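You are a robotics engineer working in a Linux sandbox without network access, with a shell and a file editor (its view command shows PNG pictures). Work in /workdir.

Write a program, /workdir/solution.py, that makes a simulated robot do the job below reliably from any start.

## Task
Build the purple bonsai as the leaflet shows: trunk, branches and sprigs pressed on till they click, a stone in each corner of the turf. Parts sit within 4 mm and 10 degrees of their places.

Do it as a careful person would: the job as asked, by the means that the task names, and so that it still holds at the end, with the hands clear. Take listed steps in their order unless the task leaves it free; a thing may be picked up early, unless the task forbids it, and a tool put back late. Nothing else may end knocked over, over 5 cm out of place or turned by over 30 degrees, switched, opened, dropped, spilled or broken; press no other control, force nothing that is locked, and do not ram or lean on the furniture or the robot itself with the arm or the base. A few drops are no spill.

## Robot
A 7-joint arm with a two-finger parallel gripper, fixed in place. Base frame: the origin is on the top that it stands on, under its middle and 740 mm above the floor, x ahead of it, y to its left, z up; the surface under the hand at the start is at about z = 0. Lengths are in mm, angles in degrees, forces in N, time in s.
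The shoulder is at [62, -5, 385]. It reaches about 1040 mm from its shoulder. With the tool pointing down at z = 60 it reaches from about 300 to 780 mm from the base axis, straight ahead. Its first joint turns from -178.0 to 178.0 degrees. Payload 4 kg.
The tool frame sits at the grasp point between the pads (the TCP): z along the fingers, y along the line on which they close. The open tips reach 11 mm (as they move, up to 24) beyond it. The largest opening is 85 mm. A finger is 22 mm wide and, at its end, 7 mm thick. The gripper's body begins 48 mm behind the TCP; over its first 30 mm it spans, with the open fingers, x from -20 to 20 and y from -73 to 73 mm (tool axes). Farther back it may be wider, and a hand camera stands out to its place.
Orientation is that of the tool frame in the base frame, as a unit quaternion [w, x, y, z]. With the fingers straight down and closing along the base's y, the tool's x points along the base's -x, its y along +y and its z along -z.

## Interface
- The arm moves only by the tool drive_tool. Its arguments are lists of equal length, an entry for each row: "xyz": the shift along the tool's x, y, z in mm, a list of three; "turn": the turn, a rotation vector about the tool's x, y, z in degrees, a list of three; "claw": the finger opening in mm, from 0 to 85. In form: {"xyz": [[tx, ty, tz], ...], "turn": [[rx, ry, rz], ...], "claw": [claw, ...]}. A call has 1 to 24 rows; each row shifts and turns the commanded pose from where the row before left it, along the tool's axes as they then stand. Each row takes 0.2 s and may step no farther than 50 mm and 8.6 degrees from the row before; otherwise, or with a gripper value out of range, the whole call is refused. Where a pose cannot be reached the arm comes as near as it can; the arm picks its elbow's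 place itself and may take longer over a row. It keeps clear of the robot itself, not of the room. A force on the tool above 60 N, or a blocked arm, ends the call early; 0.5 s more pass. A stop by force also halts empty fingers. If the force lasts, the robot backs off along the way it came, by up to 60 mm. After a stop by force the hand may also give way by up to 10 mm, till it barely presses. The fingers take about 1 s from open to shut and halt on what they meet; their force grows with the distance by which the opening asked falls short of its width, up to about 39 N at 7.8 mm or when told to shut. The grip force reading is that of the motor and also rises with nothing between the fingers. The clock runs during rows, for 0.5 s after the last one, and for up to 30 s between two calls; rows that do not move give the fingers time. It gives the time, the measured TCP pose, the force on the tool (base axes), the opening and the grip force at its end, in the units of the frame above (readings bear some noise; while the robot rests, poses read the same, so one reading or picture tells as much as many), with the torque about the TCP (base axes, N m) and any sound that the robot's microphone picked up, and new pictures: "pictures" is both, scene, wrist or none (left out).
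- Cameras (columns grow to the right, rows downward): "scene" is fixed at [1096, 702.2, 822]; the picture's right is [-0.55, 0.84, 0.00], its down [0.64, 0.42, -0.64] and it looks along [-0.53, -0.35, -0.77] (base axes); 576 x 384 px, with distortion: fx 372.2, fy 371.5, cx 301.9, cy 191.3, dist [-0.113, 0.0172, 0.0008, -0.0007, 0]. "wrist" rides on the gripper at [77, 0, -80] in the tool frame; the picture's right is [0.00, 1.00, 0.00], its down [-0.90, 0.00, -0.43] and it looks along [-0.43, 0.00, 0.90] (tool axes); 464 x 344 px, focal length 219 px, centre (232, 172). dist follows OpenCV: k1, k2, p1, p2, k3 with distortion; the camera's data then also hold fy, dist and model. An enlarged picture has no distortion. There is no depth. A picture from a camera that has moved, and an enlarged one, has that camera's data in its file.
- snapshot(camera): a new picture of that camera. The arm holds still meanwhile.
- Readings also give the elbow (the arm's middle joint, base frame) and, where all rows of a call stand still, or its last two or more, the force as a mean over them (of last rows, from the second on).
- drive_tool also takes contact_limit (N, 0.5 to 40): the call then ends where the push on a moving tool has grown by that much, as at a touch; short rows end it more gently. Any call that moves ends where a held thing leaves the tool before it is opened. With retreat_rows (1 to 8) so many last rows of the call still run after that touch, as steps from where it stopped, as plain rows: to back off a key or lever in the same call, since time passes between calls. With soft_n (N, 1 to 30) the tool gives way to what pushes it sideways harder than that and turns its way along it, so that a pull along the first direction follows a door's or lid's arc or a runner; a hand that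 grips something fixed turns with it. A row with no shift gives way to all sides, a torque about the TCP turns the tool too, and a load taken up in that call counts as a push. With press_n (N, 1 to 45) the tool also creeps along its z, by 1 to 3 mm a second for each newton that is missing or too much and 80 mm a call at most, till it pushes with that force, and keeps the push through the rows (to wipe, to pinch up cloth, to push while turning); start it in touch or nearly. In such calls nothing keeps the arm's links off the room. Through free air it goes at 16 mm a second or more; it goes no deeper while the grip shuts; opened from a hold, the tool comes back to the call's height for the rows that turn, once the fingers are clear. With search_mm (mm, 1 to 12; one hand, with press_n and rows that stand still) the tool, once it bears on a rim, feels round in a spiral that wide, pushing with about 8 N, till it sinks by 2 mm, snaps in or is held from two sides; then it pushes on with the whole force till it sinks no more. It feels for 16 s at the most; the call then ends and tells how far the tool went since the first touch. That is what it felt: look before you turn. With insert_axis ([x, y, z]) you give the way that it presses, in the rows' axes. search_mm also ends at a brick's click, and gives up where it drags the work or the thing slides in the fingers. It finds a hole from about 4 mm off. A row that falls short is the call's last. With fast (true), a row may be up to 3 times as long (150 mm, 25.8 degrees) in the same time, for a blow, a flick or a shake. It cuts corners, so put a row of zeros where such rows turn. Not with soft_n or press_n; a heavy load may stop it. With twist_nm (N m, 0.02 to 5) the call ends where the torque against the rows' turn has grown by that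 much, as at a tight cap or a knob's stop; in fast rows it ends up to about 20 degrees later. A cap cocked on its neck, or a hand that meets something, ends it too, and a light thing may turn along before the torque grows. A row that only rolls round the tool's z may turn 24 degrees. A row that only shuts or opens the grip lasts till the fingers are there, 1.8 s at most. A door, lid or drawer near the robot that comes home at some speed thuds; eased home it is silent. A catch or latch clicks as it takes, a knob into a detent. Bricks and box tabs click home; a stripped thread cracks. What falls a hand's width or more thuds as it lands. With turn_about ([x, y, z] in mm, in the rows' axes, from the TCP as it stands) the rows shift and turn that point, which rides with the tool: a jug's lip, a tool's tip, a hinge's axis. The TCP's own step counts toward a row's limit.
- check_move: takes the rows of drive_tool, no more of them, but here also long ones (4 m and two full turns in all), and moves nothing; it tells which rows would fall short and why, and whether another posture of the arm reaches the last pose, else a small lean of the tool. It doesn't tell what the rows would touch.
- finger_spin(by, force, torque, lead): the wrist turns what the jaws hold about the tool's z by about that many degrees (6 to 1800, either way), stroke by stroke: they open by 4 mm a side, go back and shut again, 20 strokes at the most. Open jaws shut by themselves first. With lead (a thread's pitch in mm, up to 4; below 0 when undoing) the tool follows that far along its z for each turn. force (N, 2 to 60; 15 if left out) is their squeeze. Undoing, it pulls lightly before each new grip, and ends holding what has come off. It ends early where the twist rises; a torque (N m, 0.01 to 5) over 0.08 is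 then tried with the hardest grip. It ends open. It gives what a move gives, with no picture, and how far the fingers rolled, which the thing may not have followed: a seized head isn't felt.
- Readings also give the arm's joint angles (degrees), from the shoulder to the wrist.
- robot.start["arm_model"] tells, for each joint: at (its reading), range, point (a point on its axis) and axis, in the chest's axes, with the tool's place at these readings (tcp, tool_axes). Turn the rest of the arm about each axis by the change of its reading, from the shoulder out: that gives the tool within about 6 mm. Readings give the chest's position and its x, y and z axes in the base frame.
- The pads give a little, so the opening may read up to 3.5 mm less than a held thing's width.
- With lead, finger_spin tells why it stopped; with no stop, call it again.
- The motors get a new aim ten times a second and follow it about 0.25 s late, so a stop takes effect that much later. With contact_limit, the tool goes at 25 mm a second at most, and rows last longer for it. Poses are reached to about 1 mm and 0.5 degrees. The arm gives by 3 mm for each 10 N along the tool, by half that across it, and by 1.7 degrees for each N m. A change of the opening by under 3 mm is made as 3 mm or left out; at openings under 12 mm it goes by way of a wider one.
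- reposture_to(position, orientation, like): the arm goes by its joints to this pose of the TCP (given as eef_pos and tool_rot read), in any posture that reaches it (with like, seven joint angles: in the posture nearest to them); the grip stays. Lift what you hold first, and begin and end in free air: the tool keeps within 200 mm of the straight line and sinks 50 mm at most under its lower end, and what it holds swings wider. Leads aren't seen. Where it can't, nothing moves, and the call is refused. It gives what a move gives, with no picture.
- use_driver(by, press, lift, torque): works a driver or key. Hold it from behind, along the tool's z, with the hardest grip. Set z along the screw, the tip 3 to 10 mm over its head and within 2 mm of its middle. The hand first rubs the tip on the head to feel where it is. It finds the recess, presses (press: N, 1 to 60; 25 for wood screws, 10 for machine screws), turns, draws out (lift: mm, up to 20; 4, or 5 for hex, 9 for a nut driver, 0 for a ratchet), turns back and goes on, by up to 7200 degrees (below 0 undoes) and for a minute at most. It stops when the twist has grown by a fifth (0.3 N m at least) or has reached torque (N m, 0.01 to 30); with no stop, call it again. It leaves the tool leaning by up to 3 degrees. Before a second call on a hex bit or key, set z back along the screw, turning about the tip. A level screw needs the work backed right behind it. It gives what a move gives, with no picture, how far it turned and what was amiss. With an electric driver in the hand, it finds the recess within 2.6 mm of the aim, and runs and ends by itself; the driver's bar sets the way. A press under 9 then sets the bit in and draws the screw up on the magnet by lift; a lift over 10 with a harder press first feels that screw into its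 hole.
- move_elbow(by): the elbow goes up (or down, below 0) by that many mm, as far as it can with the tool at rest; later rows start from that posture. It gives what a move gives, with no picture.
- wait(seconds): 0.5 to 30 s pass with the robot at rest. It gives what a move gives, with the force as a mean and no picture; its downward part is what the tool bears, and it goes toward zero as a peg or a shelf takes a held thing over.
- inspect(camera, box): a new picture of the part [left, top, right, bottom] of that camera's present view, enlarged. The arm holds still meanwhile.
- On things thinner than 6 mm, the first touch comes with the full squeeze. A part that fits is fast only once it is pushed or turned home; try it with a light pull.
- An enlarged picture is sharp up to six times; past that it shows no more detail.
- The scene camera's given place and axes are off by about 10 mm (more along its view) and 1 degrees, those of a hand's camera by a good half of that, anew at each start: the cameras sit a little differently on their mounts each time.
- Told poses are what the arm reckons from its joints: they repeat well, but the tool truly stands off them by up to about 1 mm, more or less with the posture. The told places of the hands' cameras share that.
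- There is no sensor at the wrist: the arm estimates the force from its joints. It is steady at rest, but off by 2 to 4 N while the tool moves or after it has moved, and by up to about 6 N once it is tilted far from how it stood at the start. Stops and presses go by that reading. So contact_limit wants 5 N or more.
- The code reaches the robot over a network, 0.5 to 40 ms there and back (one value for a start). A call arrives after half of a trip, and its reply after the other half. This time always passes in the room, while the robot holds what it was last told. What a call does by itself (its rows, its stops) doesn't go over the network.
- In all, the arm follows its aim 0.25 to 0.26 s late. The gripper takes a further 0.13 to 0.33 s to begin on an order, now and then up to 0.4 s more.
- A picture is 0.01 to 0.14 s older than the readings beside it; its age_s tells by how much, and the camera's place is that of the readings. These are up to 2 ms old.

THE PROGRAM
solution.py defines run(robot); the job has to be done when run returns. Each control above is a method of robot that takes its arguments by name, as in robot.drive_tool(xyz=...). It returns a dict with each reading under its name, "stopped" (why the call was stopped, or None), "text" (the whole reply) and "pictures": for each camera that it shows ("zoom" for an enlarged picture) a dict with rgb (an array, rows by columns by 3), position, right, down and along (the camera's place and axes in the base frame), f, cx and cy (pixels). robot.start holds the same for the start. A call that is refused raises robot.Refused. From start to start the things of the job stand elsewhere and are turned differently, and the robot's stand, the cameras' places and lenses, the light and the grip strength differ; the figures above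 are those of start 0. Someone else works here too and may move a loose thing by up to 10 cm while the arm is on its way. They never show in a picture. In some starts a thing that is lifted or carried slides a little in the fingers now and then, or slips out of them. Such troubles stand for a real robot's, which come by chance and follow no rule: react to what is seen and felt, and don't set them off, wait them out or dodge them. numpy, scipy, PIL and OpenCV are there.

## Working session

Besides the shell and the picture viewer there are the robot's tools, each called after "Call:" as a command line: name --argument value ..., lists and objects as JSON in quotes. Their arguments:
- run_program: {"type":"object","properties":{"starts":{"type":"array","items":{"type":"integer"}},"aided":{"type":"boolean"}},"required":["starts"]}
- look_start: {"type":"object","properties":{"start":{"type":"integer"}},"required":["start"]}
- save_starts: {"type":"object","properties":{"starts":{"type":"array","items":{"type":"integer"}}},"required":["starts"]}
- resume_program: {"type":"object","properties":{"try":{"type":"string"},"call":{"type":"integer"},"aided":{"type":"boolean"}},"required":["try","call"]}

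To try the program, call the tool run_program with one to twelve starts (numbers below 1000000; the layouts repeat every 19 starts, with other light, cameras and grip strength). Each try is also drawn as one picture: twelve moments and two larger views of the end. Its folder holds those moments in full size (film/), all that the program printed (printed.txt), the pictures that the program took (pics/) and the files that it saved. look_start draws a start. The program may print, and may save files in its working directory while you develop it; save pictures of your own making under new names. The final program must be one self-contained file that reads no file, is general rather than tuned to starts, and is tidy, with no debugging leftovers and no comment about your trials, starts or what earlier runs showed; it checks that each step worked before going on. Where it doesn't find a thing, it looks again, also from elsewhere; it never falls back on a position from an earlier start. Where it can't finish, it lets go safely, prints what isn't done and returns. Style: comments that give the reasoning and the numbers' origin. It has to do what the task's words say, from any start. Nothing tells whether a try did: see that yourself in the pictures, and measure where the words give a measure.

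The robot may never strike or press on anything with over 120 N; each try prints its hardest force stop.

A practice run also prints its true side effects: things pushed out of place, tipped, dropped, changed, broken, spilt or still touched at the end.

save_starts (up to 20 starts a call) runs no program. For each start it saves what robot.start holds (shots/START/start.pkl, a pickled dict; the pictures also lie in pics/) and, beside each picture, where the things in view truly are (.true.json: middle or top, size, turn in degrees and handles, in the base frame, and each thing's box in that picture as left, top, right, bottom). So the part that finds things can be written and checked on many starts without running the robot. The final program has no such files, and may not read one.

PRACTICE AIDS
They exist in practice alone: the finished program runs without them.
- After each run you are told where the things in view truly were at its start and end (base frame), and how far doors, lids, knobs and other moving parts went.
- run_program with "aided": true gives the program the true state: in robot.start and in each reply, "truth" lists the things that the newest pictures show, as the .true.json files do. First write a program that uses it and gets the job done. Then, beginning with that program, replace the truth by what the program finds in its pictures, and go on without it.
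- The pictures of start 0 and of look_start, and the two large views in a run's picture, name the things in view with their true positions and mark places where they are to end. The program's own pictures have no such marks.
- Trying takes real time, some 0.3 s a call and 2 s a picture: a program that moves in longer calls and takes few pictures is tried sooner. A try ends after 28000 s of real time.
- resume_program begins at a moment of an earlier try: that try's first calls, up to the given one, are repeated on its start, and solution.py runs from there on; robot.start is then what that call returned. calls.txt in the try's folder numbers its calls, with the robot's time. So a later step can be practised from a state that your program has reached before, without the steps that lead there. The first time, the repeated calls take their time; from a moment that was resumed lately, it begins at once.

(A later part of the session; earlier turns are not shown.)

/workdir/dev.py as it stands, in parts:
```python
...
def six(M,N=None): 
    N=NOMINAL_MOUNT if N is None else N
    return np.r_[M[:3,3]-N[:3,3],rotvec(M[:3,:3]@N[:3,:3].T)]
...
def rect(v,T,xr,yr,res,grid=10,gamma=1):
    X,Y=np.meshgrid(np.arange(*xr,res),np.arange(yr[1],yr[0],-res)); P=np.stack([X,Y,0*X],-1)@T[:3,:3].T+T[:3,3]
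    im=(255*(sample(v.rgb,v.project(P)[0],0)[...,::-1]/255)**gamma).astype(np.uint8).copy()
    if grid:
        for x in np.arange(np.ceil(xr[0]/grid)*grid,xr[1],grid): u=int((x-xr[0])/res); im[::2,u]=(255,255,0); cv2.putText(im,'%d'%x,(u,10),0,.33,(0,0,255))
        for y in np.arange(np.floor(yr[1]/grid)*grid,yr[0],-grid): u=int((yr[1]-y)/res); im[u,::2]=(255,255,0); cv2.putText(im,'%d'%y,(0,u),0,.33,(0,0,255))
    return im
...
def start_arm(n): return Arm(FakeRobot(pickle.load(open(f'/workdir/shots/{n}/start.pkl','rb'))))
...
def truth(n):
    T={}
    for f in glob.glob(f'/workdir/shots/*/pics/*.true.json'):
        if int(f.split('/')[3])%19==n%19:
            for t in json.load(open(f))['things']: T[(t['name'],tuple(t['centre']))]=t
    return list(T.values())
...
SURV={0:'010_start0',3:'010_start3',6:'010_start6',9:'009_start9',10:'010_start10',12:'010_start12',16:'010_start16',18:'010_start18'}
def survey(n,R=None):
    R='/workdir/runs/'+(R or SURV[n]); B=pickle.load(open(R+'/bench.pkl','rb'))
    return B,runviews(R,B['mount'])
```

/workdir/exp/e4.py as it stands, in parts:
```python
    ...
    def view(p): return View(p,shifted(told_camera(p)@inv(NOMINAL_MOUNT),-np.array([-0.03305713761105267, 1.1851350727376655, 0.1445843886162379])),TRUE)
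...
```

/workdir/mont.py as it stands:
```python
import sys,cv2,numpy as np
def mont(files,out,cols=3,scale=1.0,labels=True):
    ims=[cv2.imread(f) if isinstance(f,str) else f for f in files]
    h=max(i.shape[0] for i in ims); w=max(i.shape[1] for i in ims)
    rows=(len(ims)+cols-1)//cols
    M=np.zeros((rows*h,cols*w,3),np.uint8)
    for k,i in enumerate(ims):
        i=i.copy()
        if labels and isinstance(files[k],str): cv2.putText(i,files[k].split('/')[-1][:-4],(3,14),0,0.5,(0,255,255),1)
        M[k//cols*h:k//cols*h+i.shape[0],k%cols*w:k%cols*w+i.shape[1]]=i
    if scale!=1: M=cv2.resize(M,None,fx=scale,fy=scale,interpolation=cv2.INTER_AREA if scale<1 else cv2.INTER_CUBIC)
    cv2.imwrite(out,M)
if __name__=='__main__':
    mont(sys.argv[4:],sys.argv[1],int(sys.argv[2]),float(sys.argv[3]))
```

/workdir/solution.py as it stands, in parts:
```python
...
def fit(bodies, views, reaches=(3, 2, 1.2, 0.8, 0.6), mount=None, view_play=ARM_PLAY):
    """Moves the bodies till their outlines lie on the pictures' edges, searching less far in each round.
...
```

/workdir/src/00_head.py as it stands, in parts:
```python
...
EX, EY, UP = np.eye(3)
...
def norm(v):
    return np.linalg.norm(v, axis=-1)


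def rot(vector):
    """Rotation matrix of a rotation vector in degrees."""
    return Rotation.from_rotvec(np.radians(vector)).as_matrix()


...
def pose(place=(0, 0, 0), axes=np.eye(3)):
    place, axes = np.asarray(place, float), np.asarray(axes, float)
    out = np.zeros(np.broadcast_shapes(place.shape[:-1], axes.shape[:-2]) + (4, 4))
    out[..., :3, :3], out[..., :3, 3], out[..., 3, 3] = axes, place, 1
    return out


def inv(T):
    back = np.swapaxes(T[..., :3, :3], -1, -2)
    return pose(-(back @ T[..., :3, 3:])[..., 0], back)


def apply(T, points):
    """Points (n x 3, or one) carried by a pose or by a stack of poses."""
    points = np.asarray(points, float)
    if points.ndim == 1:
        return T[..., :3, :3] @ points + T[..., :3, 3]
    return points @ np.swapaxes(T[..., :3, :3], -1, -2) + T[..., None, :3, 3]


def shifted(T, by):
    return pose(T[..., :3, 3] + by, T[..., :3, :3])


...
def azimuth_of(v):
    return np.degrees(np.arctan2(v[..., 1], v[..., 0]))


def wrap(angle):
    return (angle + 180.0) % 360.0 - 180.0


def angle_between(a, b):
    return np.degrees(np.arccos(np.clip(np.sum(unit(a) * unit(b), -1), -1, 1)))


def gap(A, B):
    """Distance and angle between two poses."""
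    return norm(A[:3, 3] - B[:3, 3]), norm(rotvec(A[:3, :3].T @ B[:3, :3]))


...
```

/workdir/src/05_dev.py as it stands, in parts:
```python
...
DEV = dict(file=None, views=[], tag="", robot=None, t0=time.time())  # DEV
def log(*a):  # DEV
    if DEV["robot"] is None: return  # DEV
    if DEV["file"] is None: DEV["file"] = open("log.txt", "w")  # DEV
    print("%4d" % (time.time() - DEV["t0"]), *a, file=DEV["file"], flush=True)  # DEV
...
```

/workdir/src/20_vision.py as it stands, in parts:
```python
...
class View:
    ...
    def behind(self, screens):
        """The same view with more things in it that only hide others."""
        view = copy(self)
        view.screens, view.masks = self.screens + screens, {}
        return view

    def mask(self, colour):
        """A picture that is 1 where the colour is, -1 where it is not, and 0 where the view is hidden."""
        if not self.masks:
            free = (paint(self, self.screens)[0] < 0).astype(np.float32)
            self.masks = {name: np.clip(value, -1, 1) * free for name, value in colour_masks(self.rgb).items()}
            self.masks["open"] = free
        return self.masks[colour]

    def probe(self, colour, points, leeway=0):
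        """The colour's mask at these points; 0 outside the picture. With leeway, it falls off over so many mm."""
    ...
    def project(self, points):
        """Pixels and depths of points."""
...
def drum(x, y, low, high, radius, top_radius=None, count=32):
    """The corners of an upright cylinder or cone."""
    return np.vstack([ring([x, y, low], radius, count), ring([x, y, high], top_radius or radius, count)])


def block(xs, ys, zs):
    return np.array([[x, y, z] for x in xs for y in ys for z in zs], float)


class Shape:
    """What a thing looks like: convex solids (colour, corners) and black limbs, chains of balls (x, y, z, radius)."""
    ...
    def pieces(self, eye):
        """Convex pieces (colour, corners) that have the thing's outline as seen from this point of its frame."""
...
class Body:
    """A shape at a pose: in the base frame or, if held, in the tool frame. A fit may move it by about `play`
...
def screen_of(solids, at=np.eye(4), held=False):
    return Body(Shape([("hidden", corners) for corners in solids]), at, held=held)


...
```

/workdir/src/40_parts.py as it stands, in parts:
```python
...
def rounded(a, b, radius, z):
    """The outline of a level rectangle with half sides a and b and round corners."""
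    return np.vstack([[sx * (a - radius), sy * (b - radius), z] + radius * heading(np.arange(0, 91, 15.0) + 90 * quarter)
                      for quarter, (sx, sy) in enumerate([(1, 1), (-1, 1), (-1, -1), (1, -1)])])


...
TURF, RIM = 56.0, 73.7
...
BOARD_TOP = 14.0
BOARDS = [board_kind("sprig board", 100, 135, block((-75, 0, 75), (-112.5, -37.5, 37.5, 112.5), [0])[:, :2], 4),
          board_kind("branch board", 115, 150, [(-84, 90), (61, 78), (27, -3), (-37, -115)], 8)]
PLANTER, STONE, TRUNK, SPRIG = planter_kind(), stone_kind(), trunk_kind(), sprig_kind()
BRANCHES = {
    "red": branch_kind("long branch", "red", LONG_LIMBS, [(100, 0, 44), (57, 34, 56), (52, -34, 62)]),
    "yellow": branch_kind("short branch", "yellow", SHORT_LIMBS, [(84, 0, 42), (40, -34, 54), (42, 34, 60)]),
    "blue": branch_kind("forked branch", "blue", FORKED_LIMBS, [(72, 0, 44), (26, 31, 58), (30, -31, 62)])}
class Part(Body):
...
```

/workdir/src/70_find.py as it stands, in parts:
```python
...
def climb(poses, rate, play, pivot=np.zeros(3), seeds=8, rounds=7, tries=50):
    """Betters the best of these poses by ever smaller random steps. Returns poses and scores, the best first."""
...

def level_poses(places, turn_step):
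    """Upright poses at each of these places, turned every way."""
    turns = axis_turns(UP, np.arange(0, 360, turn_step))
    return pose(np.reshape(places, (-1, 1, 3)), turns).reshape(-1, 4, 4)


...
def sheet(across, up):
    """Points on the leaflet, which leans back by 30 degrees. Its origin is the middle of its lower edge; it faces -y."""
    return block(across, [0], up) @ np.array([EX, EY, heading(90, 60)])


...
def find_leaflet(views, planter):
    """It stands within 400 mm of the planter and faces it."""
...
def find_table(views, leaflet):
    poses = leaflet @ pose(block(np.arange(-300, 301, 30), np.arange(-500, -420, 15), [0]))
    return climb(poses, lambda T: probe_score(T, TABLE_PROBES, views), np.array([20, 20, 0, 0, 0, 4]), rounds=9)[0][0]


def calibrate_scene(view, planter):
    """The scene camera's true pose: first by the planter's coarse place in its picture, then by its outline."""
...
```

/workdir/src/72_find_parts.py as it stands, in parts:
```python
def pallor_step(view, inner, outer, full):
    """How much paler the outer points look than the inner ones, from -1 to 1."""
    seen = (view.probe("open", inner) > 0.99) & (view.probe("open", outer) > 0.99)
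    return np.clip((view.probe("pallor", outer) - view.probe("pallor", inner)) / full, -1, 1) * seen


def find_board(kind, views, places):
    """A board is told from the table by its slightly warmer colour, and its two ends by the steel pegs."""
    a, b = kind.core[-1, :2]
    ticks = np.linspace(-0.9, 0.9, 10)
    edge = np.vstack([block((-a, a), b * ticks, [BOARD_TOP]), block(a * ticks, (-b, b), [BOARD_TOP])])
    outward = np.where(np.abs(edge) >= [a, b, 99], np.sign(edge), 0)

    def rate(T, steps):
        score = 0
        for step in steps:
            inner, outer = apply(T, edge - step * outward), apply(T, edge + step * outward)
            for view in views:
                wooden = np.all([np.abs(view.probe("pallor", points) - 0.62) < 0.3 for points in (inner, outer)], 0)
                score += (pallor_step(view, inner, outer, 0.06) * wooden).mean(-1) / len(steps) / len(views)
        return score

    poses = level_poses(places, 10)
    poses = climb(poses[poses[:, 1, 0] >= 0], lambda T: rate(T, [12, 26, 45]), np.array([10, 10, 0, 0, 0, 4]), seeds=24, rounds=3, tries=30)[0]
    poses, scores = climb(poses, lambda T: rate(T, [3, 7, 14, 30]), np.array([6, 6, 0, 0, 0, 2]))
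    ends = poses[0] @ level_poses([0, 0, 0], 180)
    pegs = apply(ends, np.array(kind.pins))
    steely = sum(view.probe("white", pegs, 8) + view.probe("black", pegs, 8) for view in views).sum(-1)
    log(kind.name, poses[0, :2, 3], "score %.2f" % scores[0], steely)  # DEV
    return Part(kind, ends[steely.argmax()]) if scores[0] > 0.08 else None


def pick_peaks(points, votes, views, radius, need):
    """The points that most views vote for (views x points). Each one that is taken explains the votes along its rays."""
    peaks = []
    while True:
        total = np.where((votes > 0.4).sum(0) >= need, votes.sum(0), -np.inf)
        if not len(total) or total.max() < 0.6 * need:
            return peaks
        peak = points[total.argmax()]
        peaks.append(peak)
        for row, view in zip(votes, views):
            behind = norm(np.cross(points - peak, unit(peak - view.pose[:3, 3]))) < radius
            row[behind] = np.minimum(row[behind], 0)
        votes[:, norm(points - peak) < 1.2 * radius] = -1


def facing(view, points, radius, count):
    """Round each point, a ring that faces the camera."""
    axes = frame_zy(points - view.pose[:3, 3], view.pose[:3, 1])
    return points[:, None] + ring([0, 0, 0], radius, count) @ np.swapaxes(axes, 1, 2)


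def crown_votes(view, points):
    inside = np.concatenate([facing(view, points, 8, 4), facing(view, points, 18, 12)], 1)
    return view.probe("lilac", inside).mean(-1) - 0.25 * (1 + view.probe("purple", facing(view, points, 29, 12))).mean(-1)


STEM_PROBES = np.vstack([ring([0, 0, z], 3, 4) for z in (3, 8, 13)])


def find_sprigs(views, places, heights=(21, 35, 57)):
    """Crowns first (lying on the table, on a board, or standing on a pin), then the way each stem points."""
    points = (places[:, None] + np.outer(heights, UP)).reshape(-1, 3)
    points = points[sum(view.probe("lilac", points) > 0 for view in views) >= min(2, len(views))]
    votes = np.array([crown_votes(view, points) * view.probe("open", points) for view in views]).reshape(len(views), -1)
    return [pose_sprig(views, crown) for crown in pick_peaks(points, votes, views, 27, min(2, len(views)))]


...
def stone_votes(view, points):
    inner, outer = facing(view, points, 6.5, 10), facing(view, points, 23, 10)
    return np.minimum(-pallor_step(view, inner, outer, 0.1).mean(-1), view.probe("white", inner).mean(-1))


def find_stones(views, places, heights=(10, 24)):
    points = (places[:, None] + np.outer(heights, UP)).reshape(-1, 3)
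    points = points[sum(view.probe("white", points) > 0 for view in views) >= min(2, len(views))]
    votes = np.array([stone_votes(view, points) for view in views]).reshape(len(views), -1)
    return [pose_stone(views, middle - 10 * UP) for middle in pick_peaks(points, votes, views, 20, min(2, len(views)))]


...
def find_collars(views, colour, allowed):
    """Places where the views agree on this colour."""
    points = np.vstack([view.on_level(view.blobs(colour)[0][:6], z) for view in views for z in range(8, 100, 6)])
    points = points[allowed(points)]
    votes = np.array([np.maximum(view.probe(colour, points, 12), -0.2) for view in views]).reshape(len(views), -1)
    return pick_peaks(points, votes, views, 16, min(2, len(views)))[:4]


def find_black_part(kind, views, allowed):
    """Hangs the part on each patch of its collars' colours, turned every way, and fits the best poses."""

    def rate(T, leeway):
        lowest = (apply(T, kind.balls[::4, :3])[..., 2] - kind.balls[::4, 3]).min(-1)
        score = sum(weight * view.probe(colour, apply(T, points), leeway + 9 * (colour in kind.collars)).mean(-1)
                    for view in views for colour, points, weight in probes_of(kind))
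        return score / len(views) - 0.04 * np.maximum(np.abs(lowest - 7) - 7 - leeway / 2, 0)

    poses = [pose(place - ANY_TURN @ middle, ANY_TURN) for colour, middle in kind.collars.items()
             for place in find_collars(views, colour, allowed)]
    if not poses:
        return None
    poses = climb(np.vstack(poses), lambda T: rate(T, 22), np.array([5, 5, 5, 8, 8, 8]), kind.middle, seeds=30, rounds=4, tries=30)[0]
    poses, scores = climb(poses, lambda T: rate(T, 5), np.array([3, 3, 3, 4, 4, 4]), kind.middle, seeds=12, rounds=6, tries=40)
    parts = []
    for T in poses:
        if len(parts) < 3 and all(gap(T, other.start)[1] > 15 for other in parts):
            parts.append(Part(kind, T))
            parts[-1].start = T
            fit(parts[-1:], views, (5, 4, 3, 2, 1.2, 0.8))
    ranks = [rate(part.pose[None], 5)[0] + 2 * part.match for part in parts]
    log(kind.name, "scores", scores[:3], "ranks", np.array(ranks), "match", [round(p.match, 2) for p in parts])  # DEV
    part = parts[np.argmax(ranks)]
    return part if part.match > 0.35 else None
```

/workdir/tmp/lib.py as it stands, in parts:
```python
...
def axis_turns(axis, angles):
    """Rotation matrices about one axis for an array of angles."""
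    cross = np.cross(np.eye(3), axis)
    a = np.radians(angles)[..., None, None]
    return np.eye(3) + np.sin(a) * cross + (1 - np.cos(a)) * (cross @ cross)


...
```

View /workdir/tmp/m.png

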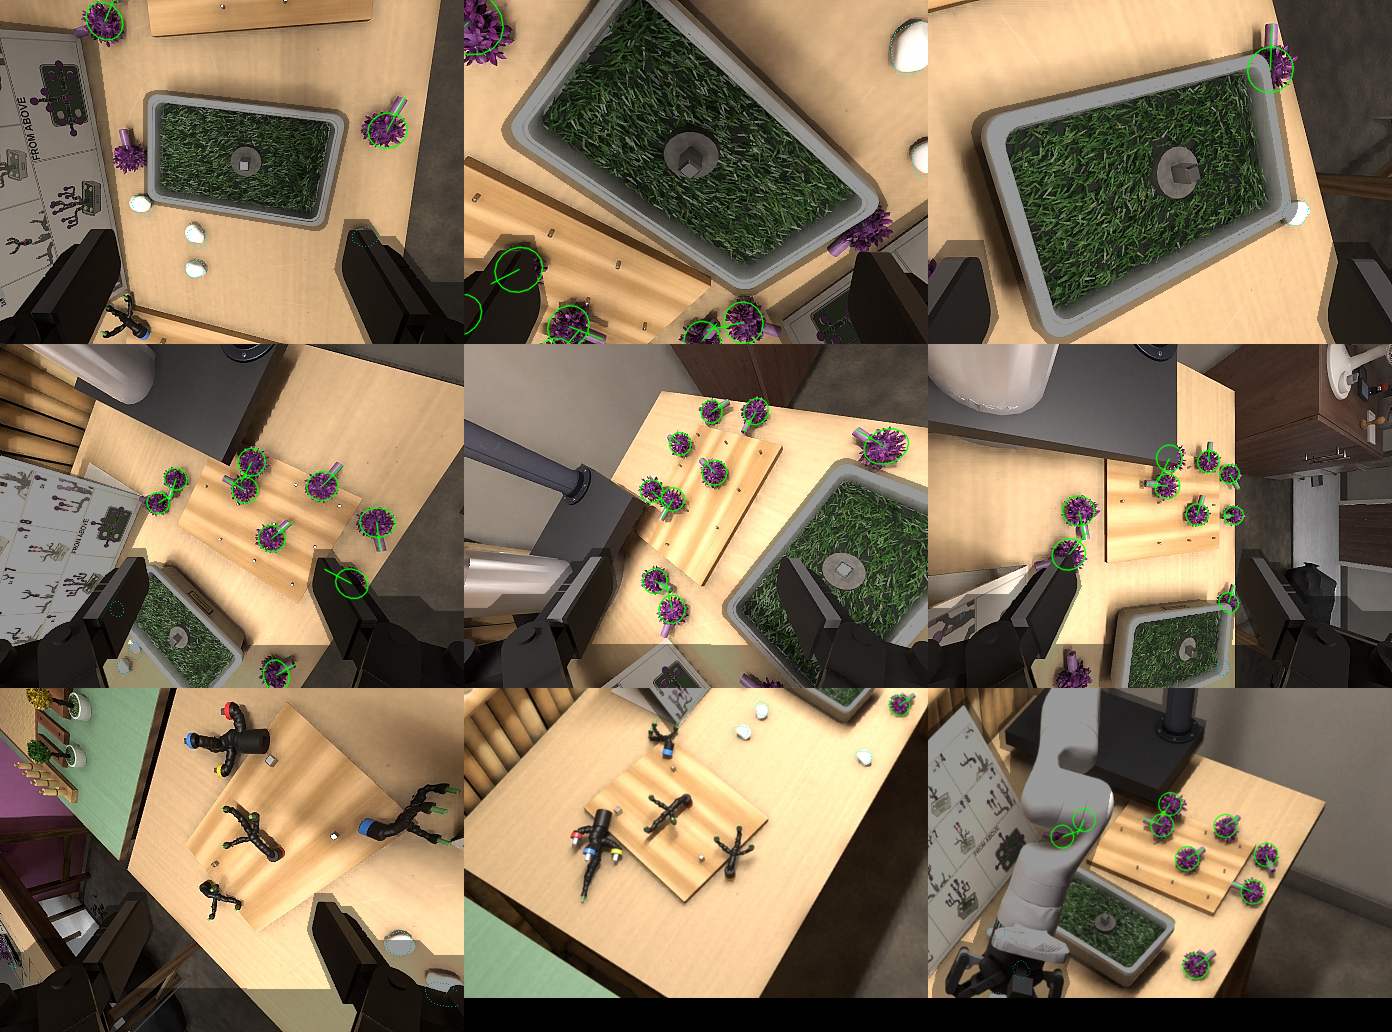

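```bash
cd /workdir && python3 - <<'E'
s=open('src/72_find_parts.py').read()
a=s.index('def crown_votes'); b=s.index('STEM_PROBES')
s=s[:a]+'''def open_mean(view, values, points):
    """The mean over those points that are not hidden; it fades if most of them are."""
    return values.sum(-1) / np.maximum(view.probe("open", points).sum(-1), 0.55 * points.shape[-2])


def crown_votes(view, points):
    inner, outer = np.concatenate([facing(view, points, 8, 4), facing(view, points, 18, 12)], 1), facing(view, points, 29, 12)
    return open_mean(view, view.probe("lilac", inner), inner) - 0.5 * np.maximum(view.probe("purple", outer), 0).mean(-1)


'''+s[b:]
s=s.replace('''crown_votes(view, points) * view.probe("open", points) for''','''crown_votes(view, points) for''')
s=s.replace('''    return np.minimum(-pallor_step(view, inner, outer, 0.1).mean(-1), view.probe("white", inner).mean(-1))
''','''    return np.minimum(-open_mean(view, pallor_step(view, inner, outer, 0.1), outer), open_mean(view, view.probe("white", inner), inner))
''')
s=s.replace('''def find_stones(views, places, heights=(10, 24)):
    points = (places[:, None] + np.outer(heights, UP)).reshape(-1, 3)
''','''def find_stones(views, places):
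    points = places + 10 * UP
''')
s=s.replace("def find_sprigs(views, places, heights=(21, 35, 57)):","def find_sprigs(views, places):").replace("np.outer(heights, UP)","np.outer((21, 32, 43), UP)")
s=s.replace("(lying on the table, on a board, or standing on a pin)","(lying, propped up or standing)")
open('src/72_find_parts.py','w').write(s)
E
cat > tmp/t9.py <<'E'
import sys; sys.path.insert(0,'/workdir')
from dev import *
LEAFLET=Shape([("white",sheet((-210.4,210.4),(5,306)))])
def prep(n):
    B,V=survey(n)
    sv=[v for v in V if v.tool is None]; old=sv[0].pose; a=start_arm(n)
    for v in (sv[2],sv[0],a.scene):
        C=calibrate_scene(copy(v),B['planter'])
        if C is not None: break
    else: print('no scene cal'); C=old
    sv.append(a.scene)
    for v in sv: v.pose=C
    B['leaflet']=find_leaflet([a.scene],B['planter']); B['table']=find_table([a.scene],B['leaflet'])
    ps=screen_of([np.vstack([rounded(117,72,14,RIM+1),rounded(117,72,14,56),rounded(102,57,14,0)])],B['planter']); st=screen_of([block((-97, 123), (-135, 220), (50, 104)), drum(60,0,100,440,55,count=8), drum(-55, 175, 100, 600, 35, count=8)])
    L=Body(LEAFLET,B['leaflet'],(10,10,2,2,.1,2)); fit([L],[v.behind([ps]) for v in V if v.tag in('cal','near','far')]+[a.scene],(15,10,6,4,3,2)); B['dl']=six(L.pose,B['leaflet']),L.match; B['leaflet']=L.pose
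    scr=[ps,st,screen_of([sheet((-215,215),(0,312))],B['leaflet'])]
    V=[v.behind(scr) for v in V]
    return B,V,six(C,old)
def places_of(B,boards):
    places=apply(B['table'],block(np.arange(-640,660,7),np.arange(-10,640,7),[0]))
    lp=apply(inv(B['planter']),places); ll=apply(inv(B['leaflet']),places)
    places=places[((np.abs(lp[:,0])>112)|(np.abs(lp[:,1])>67))&((np.abs(ll[:,0])>215)|(ll[:,1]<-5))]
    for b in boards: places[np.all(np.abs(apply(inv(b.pose),places))<=b.kind.core[-1],1),2]=14
    return places
if __name__=='__main__':
  ims=[]
  for n in SURV:
    B,V,d=prep(n); tab=B['table']; TT=truth(n)
    views=[v for v in V if v.tag in ('near','far','cal')]+[v for v in V if v.tool is None][1::2]
    bs=[find_board(BOARDS[0],[v for v in V if v.tag=='near']+views[-1:],apply(tab,block(np.arange(100,500,16),np.arange(100,400,16),[0]))),find_board(BOARDS[1],[v for v in V if v.tag=='far']+views[-2:-1],apply(tab,block(np.arange(-550,-150,16),np.arange(100,400,16),[0])))]
    for b,tag in zip(bs,('near','far')):
            im=np.median([rect(v,shifted(b.pose,14*UP),(-140,140),(-170,170),1.6,0) for v in V if v.tag==tag],0).astype(np.uint8)
            a,c=b.kind.core[-1,:2]; f=lambda x,y:(int((x+140)/1.6),int((170-y)/1.6))
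            cv2.rectangle(im,f(-a,c),f(a,-c),(255,0,0),1)
            for x,y,z in b.kind.pins: cv2.circle(im,f(x,y),6,(255,0,0),1)
            ims.append(im)
    places=places_of(B,bs)
    t0=time.time(); S=find_sprigs(views,places); t1=time.time(); ST=find_stones(views,places); t2=time.time()
    out=[]
    for p in S:
        c=apply(p.pose,[0,0,30]); t=min([t for t in TT if 'sprig' in t['name']],key=lambda t:norm(c-t['centre'])); d=norm(c-t['centre'])
        out.append('%.0f/%.0f'%(d,angle_between(p.pose[:3,2],UP)-t['tilt']) if d<25 else '(%d %d %d t%d)'%(*c,angle_between(p.pose[:3,2],UP)))
    print(n,len(S),' '.join(out),'%.1fs'%(t1-t0)); out=[]
    for p in ST:
        c=apply(p.pose,[0,0,10]); t=min([t for t in TT if 'stone' in t['name']],key=lambda t:norm(c-t['centre'])); d=norm(c-t['centre'])
        out.append('%.1f/%.0f/m%.2f'%(d,wrap(azimuth_of(p.pose[:3,0])-t['yaw']),p.match) if d<25 else '(%d %d %d m%.2f)'%(*c,p.match))
    print('   stones',' '.join(out),'%.1fs'%(t2-t1),'leaflet',B['dl'][0].round(1),round(B['dl'][1],2))
  mont(ims[::2]+ims[1::2],'tmp/m.png',8,1)
E
python3 tmp/t9.py
```

```text
0 10 3/6 4/-0 3/11 2/2 (272 104 21 t91) (260 207 35 t93) 3/-3 (340 86 22 t81) 1/10 2/13 1.2s
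   stones 5.0/92/m0.38 2.9/9/m0.33 2.0/19/m0.41 1.1/30/m0.52 1.7s leaflet [-4.3  0.2  0.1  1.3  0.  -0.8] 0.91
3 10 1/4 3/10 3/9 2/2 2/6 2/12 (309 114 31 t99) (271 -15 34 t89) 3/5 (274 -142 23 t132) 1.2s
   stones 1.0/3/m0.51 3.3/-167/m0.31 8.4/128/m0.31 3.6/31/m0.44 1.6s leaflet [ 0.9  1.7  0.2 -0.3 -0.  -2. ] 0.99
6 10 (388 -199 17 t97) (505 157 18 t93) 2/2 4/7 2/2 (320 -156 18 t96) 3/-1 6/-0 2/3 5/-6 1.2s
   stones 1.4/2/m0.70 5.7/-161/m0.29 1.6/19/m0.63 3.5/-175/m0.49 1.7s leaflet [ 7.2  9.8  0.5 -0.3 -0.  -2.1] 0.99
9 10 6/7 4/5 3/-1 2/-3 3/6 5/2 4/-8 (195 450 17 t91) (102 247 45 t17) (420 89 18 t105) 1.2s
   stones 0.6/-6/m0.43 1.4/22/m0.40 3.1/-148/m0.54 4.4/8/m0.48 1.5s leaflet [-6.2 -2.6  0.1 -0.3 -0.   3.1] 0.96
10 10 2/8 1/9 3/-2 (293 48 35 t92) 4/4 (265 148 33 t99) 3/5 (75 300 19 t103) 11/-15 1/1 1.2s
   stones 1.5/16/m0.44 6.2/-82/m0.26 1.3/7/m0.44 2.0/11/m0.43 1.7s leaflet [-1.9  4.9 -2.4  0.1  0.2  1.5] 0.88
12 10 6/3 3/6 2/2 5/-3 (414 83 18 t101) 1/2 (230 448 20 t73) (240 145 30 t98) 4/7 4/4 1.1s
   stones 1.4/15/m0.67 4.3/177/m0.49 4.8/173/m0.37 1.9/25/m0.46 1.6s leaflet [-15.8  -4.4   0.2   0.   -0.    0.7] 1.0
16 10 (371 279 18 t94) 1/-2 (357 197 19 t95) 6/3 5/0 (415 397 17 t91) 5/0 4/-1 5/7 7/5 1.1s
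   stones 8.3/-110/m0.33 0.2/174/m0.41 3.1/26/m0.46 4.1/17/m0.59 1.5s leaflet [ 4.5 -1.9  1.6 -1.7 -0.  -0.2] 0.71
18 10 2/0 2/4 (80 242 35 t107) (161 225 18 t96) 3/4 2/5 (-186 390 19 t96) 3/1 2/8 4/6 1.1s
   stones 2.3/28/m0.52 4.6/-15/m0.49 4.8/10/m0.56 4.7/-29/m0.42 1.4s leaflet [ 1.2  3.2 -4.  -1.5  0.   0.9] 0.39
```

View /workdir/tmp/m.png

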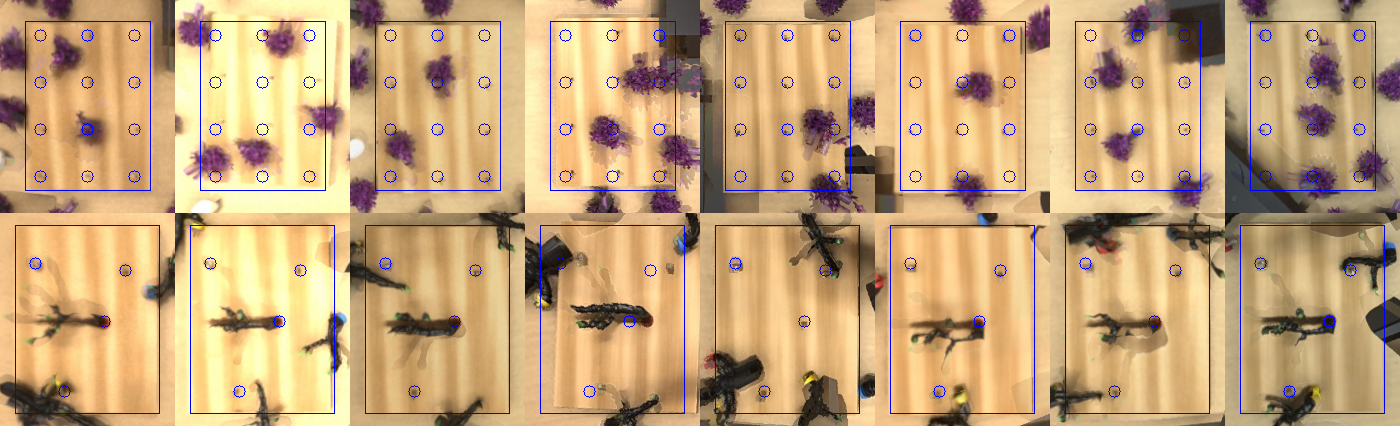

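```bash
cd /workdir && python3 - <<'E'
s=open('src/72_find_parts.py').read()
a=s.index('def find_board'); b=s.index('def pick_peaks')
s=s[:a]+'''def find_board(kind, views, places):
    """A board is told from the table by its slightly warmer colour. Its stripes mimic edges, so the steel pegs decide."""
    a, b = kind.core[-1, :2]
    ticks = np.linspace(-0.9, 0.9, 10)
    edge = np.vstack([block((-a, a), b * ticks, [BOARD_TOP]), block(a * ticks, (-b, b), [BOARD_TOP])])
    outward = np.where(np.abs(edge) >= [a, b, 99], np.sign(edge), 0)
    pegs = np.array(kind.pins)

    def steps(T, inner, outer, full):
        inner, outer = apply(T, inner), apply(T, outer)
        return np.array([pallor_step(view, inner, outer, full) * (np.abs(view.probe("pallor", outer) - 0.62) < 0.3)
                         * (view.probe("pallor", inner) > 0.3) * (view.probe("lilac", inner) < 0) for view in views])

    def rate(T, widths, peg_weight):
        score = np.mean([steps(T, edge - w * outward, edge + w * outward, 0.06).mean((0, 2)) for w in widths], 0)
        if peg_weight:
            spots = np.minimum(*(np.abs(steps(T, pegs, pegs + side * EY, 0.12)) for side in (-14, 14)))
            score += peg_weight * spots.mean((0, 2))
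        return score

    poses = level_poses(places, 10)
    best = climb(poses[poses[:, 1, 0] >= 0], lambda T: rate(T, (12, 26, 45), 0), np.array([10, 10, 0, 0, 0, 4]), seeds=24, rounds=4)[0][0]
    turns = axis_turns(UP, np.add.outer((0, 180), np.arange(-6, 7, 2)).ravel())
    poses = best @ pose(block(np.arange(-48, 49, 4), np.arange(-12, 13, 4), [0])[:, None], turns).reshape(-1, 4, 4)
    poses, scores = climb(poses, lambda T: rate(T, (3, 8), 1), np.array([3, 3, 0, 0, 0, 1]), seeds=20, rounds=5, tries=30)
    log(kind.name, poses[0, :2, 3], "score %.2f" % scores[0])  # DEV
    return Part(kind, poses[0]) if scores[0] > 0.2 else None


'''+s[b:]
open('src/72_find_parts.py','w').write(s)
E
cat > tmp/t11.py <<'E'
import sys; sys.path.insert(0,'/workdir'); sys.path.insert(0,'/workdir/tmp')
from t9 import *
import dev
dev.log=lambda *a: print('     ',*a)
ims=[]
for n in SURV:
    B,V,d=prep(n); tab=B['table']; TT=truth(n); t0=time.time()
    views=[v for v in V if v.tag in ('near','far','cal')]+[v for v in V if v.tool is None][1::2]
    bs=[find_board(BOARDS[0],[v for v in V if v.tag=='near']+views[-1:],apply(tab,block(np.arange(100,500,20),np.arange(100,400,20),[0]))),find_board(BOARDS[1],[v for v in V if v.tag=='far']+views[-2:-1],apply(tab,block(np.arange(-550,-150,20),np.arange(100,400,20),[0])))]
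    print(n,'%.1fs'%(time.time()-t0))
    for b,tag in zip(bs,('near','far')):
            im=np.median([rect(v,shifted(b.pose,14*UP),(-140,140),(-170,170),1.6,0) for v in V if v.tag==tag],0).astype(np.uint8)
            a,c=b.kind.core[-1,:2]; f=lambda x,y:(int((x+140)/1.6),int((170-y)/1.6))
            cv2.rectangle(im,f(-a,c),f(a,-c),(255,0,0),1)
            for x,y,z in b.kind.pins: cv2.circle(im,f(x,y),6,(255,0,0),1)
            ims.append(im)
mont(ims[::2]+ims[1::2],'tmp/m.png',8,1)
E
python3 tmp/t11.py
cat > tmp/t12.py <<'E'
import sys; sys.path.insert(0,'/workdir'); sys.path.insert(0,'/workdir/tmp')
from t9 import *
import dev
#dev.log=lambda *a: print('     ',*a)
NAMES={'trunk':'wrapped trunk'}
def bbc(p):
    P=np.vstack([c for _,c in p.kind.shape.pieces(np.array([1e4,0,0]))]); return apply(p.pose,(P.min(0)+P.max(0))/2)
for n in SURV:
    B,V,d=prep(n); tab=B['table']; TT=truth(n)
    views=[v for v in V if v.tag in ('far',)]+[v for v in V if v.tool is None][1:2]+[v for v in V if v.tag=='cal'][:1]
    ok=lambda p:(np.abs(apply(inv(tab),p)[:,0])<660)&(np.abs(apply(inv(tab),p)[:,1]-330)<360)
    out=[]; t0=time.time(); found=[]
    for kind in (TRUNK,*BRANCHES.values()):
        al=ok if not found or found[0] is None else (lambda p:ok(p)&(norm(p[:,None]-apply(found[0].pose,np.array(list(TRUNK.collars.values())))).min(1)>20))
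        p=find_black_part(kind,views,al); found.append(p); t=[t for t in TT if t['name']==NAMES.get(kind.name,kind.name)][0]
        out.append('none' if p is None else '%.1f/%.0f/m%.2f'%(norm(bbc(p)-t['centre']),angle_between(p.pose[:3,2],UP)-t['tilt'],p.match))
    print(n,' '.join(out),'%.1fs'%(time.time()-t0))
E
python3 tmp/t12.py
```

```text
      scene match 0.08333333333333333
      scene match 0.6447368421052632
      sprig board [218.97 280.96] score 0.67
      branch board [856.72 216.9 ] score 1.09
0 2.7s
      scene match 0.6885245901639344
      sprig board [384.86  39.74] score 0.54
      branch board [ 748.7  -409.09] score 1.15
3 2.7s
      scene match 0.6739130434782609
      sprig board [353.11  38.56] score 0.67
      branch board [ 802.59 -414.26] score 0.98
6 2.8s
      scene match 0.5922330097087378
      sprig board [172.13 278.59] score 0.65
      branch board [860.   164.61] score 1.00
9 2.8s
      scene match 0.48936170212765956
      sprig board [219.79 180.87] score 0.91
      branch board [816.08 207.3 ] score 1.34
10 2.7s
      scene match 0.6516129032258065
      sprig board [224.9  280.94] score 0.66
      branch board [863.63 294.53] score 1.09
12 2.8s
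      scene match 0.7103448275862069
      sprig board [171.69 274.58] score 0.81
      branch board [834.96 307.8 ] score 1.00
16 2.8s
      scene match 0.6477987421383647
      sprig board [ -6.   317.55] score 0.73
      branch board [440.58 736.96] score 1.22
18 3.3s
0 4.0/0/m0.56 2.4/0/m0.77 1.8/-0/m0.79 1.8/-0/m0.79 1.6s
3 3.7/-2/m0.57 0.8/0/m0.84 1.6/0/m0.88 0.7/-0/m0.85 1.9s
6 5.6/-2/m0.55 1.1/-0/m0.79 none none 1.7s
9 2.5/-0/m0.70 1.6/-0/m0.73 none 2.2/2/m0.67 1.9s
10 1.6/0/m0.60 none 2.2/-0/m0.81 1.4/2/m0.76 1.6s
12 1.8/1/m0.55 1.5/-0/m0.90 1.9/0/m0.75 1.3/0/m0.87 1.5s
16 2.5/-0/m0.59 2.0/-0/m0.83 none 1.5/-0/m0.79 1.6s
18 5.7/-1/m0.40 1.2/-0/m0.85 3.7/-1/m0.64 0.5/0/m0.81 1.7s
```

View /workdir/tmp/m.png

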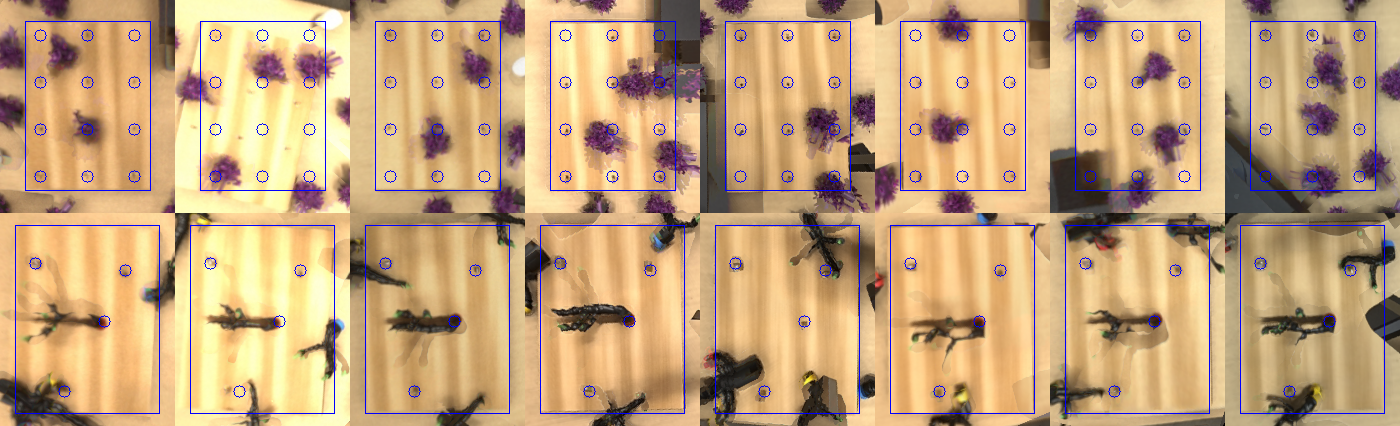

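```bash
cd /workdir && python3 - <<'E'
s=open('src/72_find_parts.py').read()
a=s.index('    poses = level_poses(places, 10)'); b=s.index('    poses, scores = climb(poses, lambda T: rate(T, (3, 8), 1)')
s=s[:a]+'''    poses = level_poses(places, 10)
    poses = climb(poses[poses[:, 1, 0] >= 0], lambda T: rate(T, (8, 18, 35), 0), np.array([10, 10, 0, 0, 0, 4]), seeds=40, rounds=4, tries=30)[0]
    turns = axis_turns(UP, np.add.outer((0, 180), np.arange(-6, 7, 2)).ravel())
    near = pose(block(np.arange(-40, 41, 4), np.arange(-8, 9, 4), [0])[:, None], turns).reshape(-1, 4, 4)
    poses = np.vstack([T @ near for T in distinct(poses, 3, 25, 7)])
'''+s[b:]
s=s.replace('''    parts = []
    for T in poses:
        if len(parts) < 3 and all(gap(T, other.start)[1] > 15 for other in parts):
            parts.append(Part(kind, T))
            parts[-1].start = T
            fit(parts[-1:], views, (5, 4, 3, 2, 1.2, 0.8))
''','''    parts = [Part(kind, T) for T in distinct(poses, 3, 15, 15)]
    for part in parts:
        fit([part], views, (5, 4, 3, 2, 1.2, 0.8))
''')
open('src/72_find_parts.py','w').write(s)
s=open('src/70_find.py').read()
s=s.replace('''def level_poses(''','''def distinct(poses, count, mm, degrees):
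    """The first few poses that differ from each other."""
    kept = []
    for T in poses:
        if len(kept) < count and all(np.any(np.greater(gap(T, other), (mm, degrees))) for other in kept):
            kept.append(T)
    return kept


def level_poses(''')
open('src/70_find.py','w').write(s)
E
sed -i 's/^for n in SURV:/for n in (3,0):/' tmp/t11.py; python3 tmp/t11.py
cat > tmp/t13.py <<'E'
import sys; sys.path.insert(0,'/workdir'); sys.path.insert(0,'/workdir/tmp')
from t9 import *
import dev
dev.log=lambda *a: print('     ',*a)
ims=[]
for n,c in ((0,'red'),(6,'yellow'),(6,'blue'),(9,'yellow'),(10,'red'),(16,'yellow')):
    B,V,d=prep(n); tab=B['table']; TT=truth(n)
    views=[v for v in V if v.tag in ('far',)]+[v for v in V if v.tool is None][1:2]+[v for v in V if v.tag=='cal'][:1]
    t=[t for t in TT if t['name']==BRANCHES[c].name][0]; ce=np.array(t['centre'])
    ok=lambda p:norm(p-ce)<90
    p=find_black_part(BRANCHES[c],views,ok); print(n,c,find_collars(views,c,ok),None if p is None else p.pose[:3,3])
    if n==0: continue
    for v in views[:4]:
        im=v.rgb[...,::-1].astype(np.uint8).copy(); im[v.mask(c)>0]=(255,255,0); u=v.project(ce)[0].astype(int).clip(0,v.size)
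        ims.append(np.pad(im,((80,80),(80,80),(0,0)))[u[1]:u[1]+160,u[0]:u[0]+160])
mont(ims,'tmp/m.png',8,1.1)
E
python3 tmp/t13.py | grep -v scene
```

```text
      scene match 0.6885245901639344
      sprig board [348.82  51.01] score 0.60
      branch board [ 748.47 -409.28] score 1.15
3 3.0s
      scene match 0.08333333333333333
      scene match 0.6447368421052632
      sprig board [217.81 281.54] score 0.67
      branch board [856.42 216.87] score 1.09
0 3.0s
      long branch scores [1.14 1.13 1.12] ranks [2.55 1.39 1.07] match [np.float64(0.77), np.float64(0.42), np.float64(0.39)]
0 red [array([836.5 , 221.71,   8.  ])] [836.19 219.79  12.96]
6 yellow [] None
6 blue [] None
9 yellow [] None
10 red [] None
16 yellow [] None
```

View /workdir/tmp/m.png

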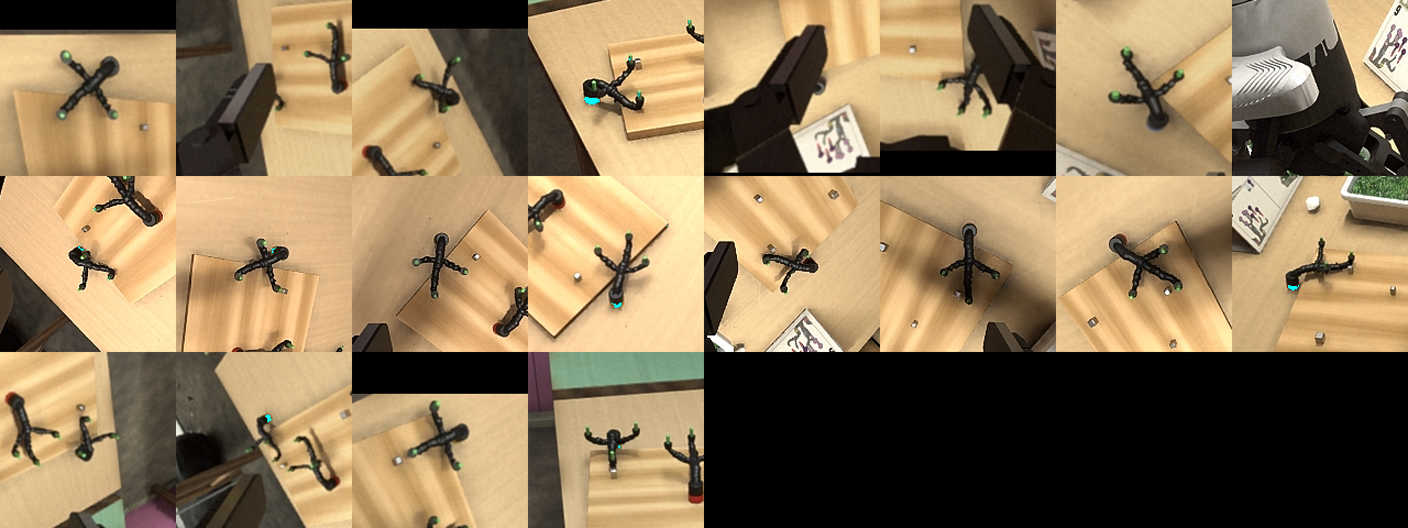

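```bash
cd /workdir && python3 - <<'E'
from dev import *
seen=set()
for n in range(19):
    for t in truth(n):
        if not any(k in t['name'] for k in ('stone','round sprig','trunk',' branch','planter')): print(n,{k:v for k,v in t.items() if k!='box'})
E
```

```text
(no output)
```

```bash
cd /workdir && cat > tmp/t14.py <<'E'
import sys; sys.path.insert(0,'/workdir'); sys.path.insert(0,'/workdir/tmp')
from t9 import *
B,V,d=prep(0)
T=pose([867,218,14],rot(-174*UP))
vs=[v for v in V if v.tag=='farz']
vs.sort(key=lambda v:-v.probe('open',apply(T,block((-120,0,120),(-150,0,150),[0]))).sum())
ims=[rect(v,T,(-135,135),(-170,170),0.6,20) for v in vs[:3]]
mont(ims,'tmp/m.png',3,1)
E
python3 tmp/t14.py
```

```text
(no output)
```

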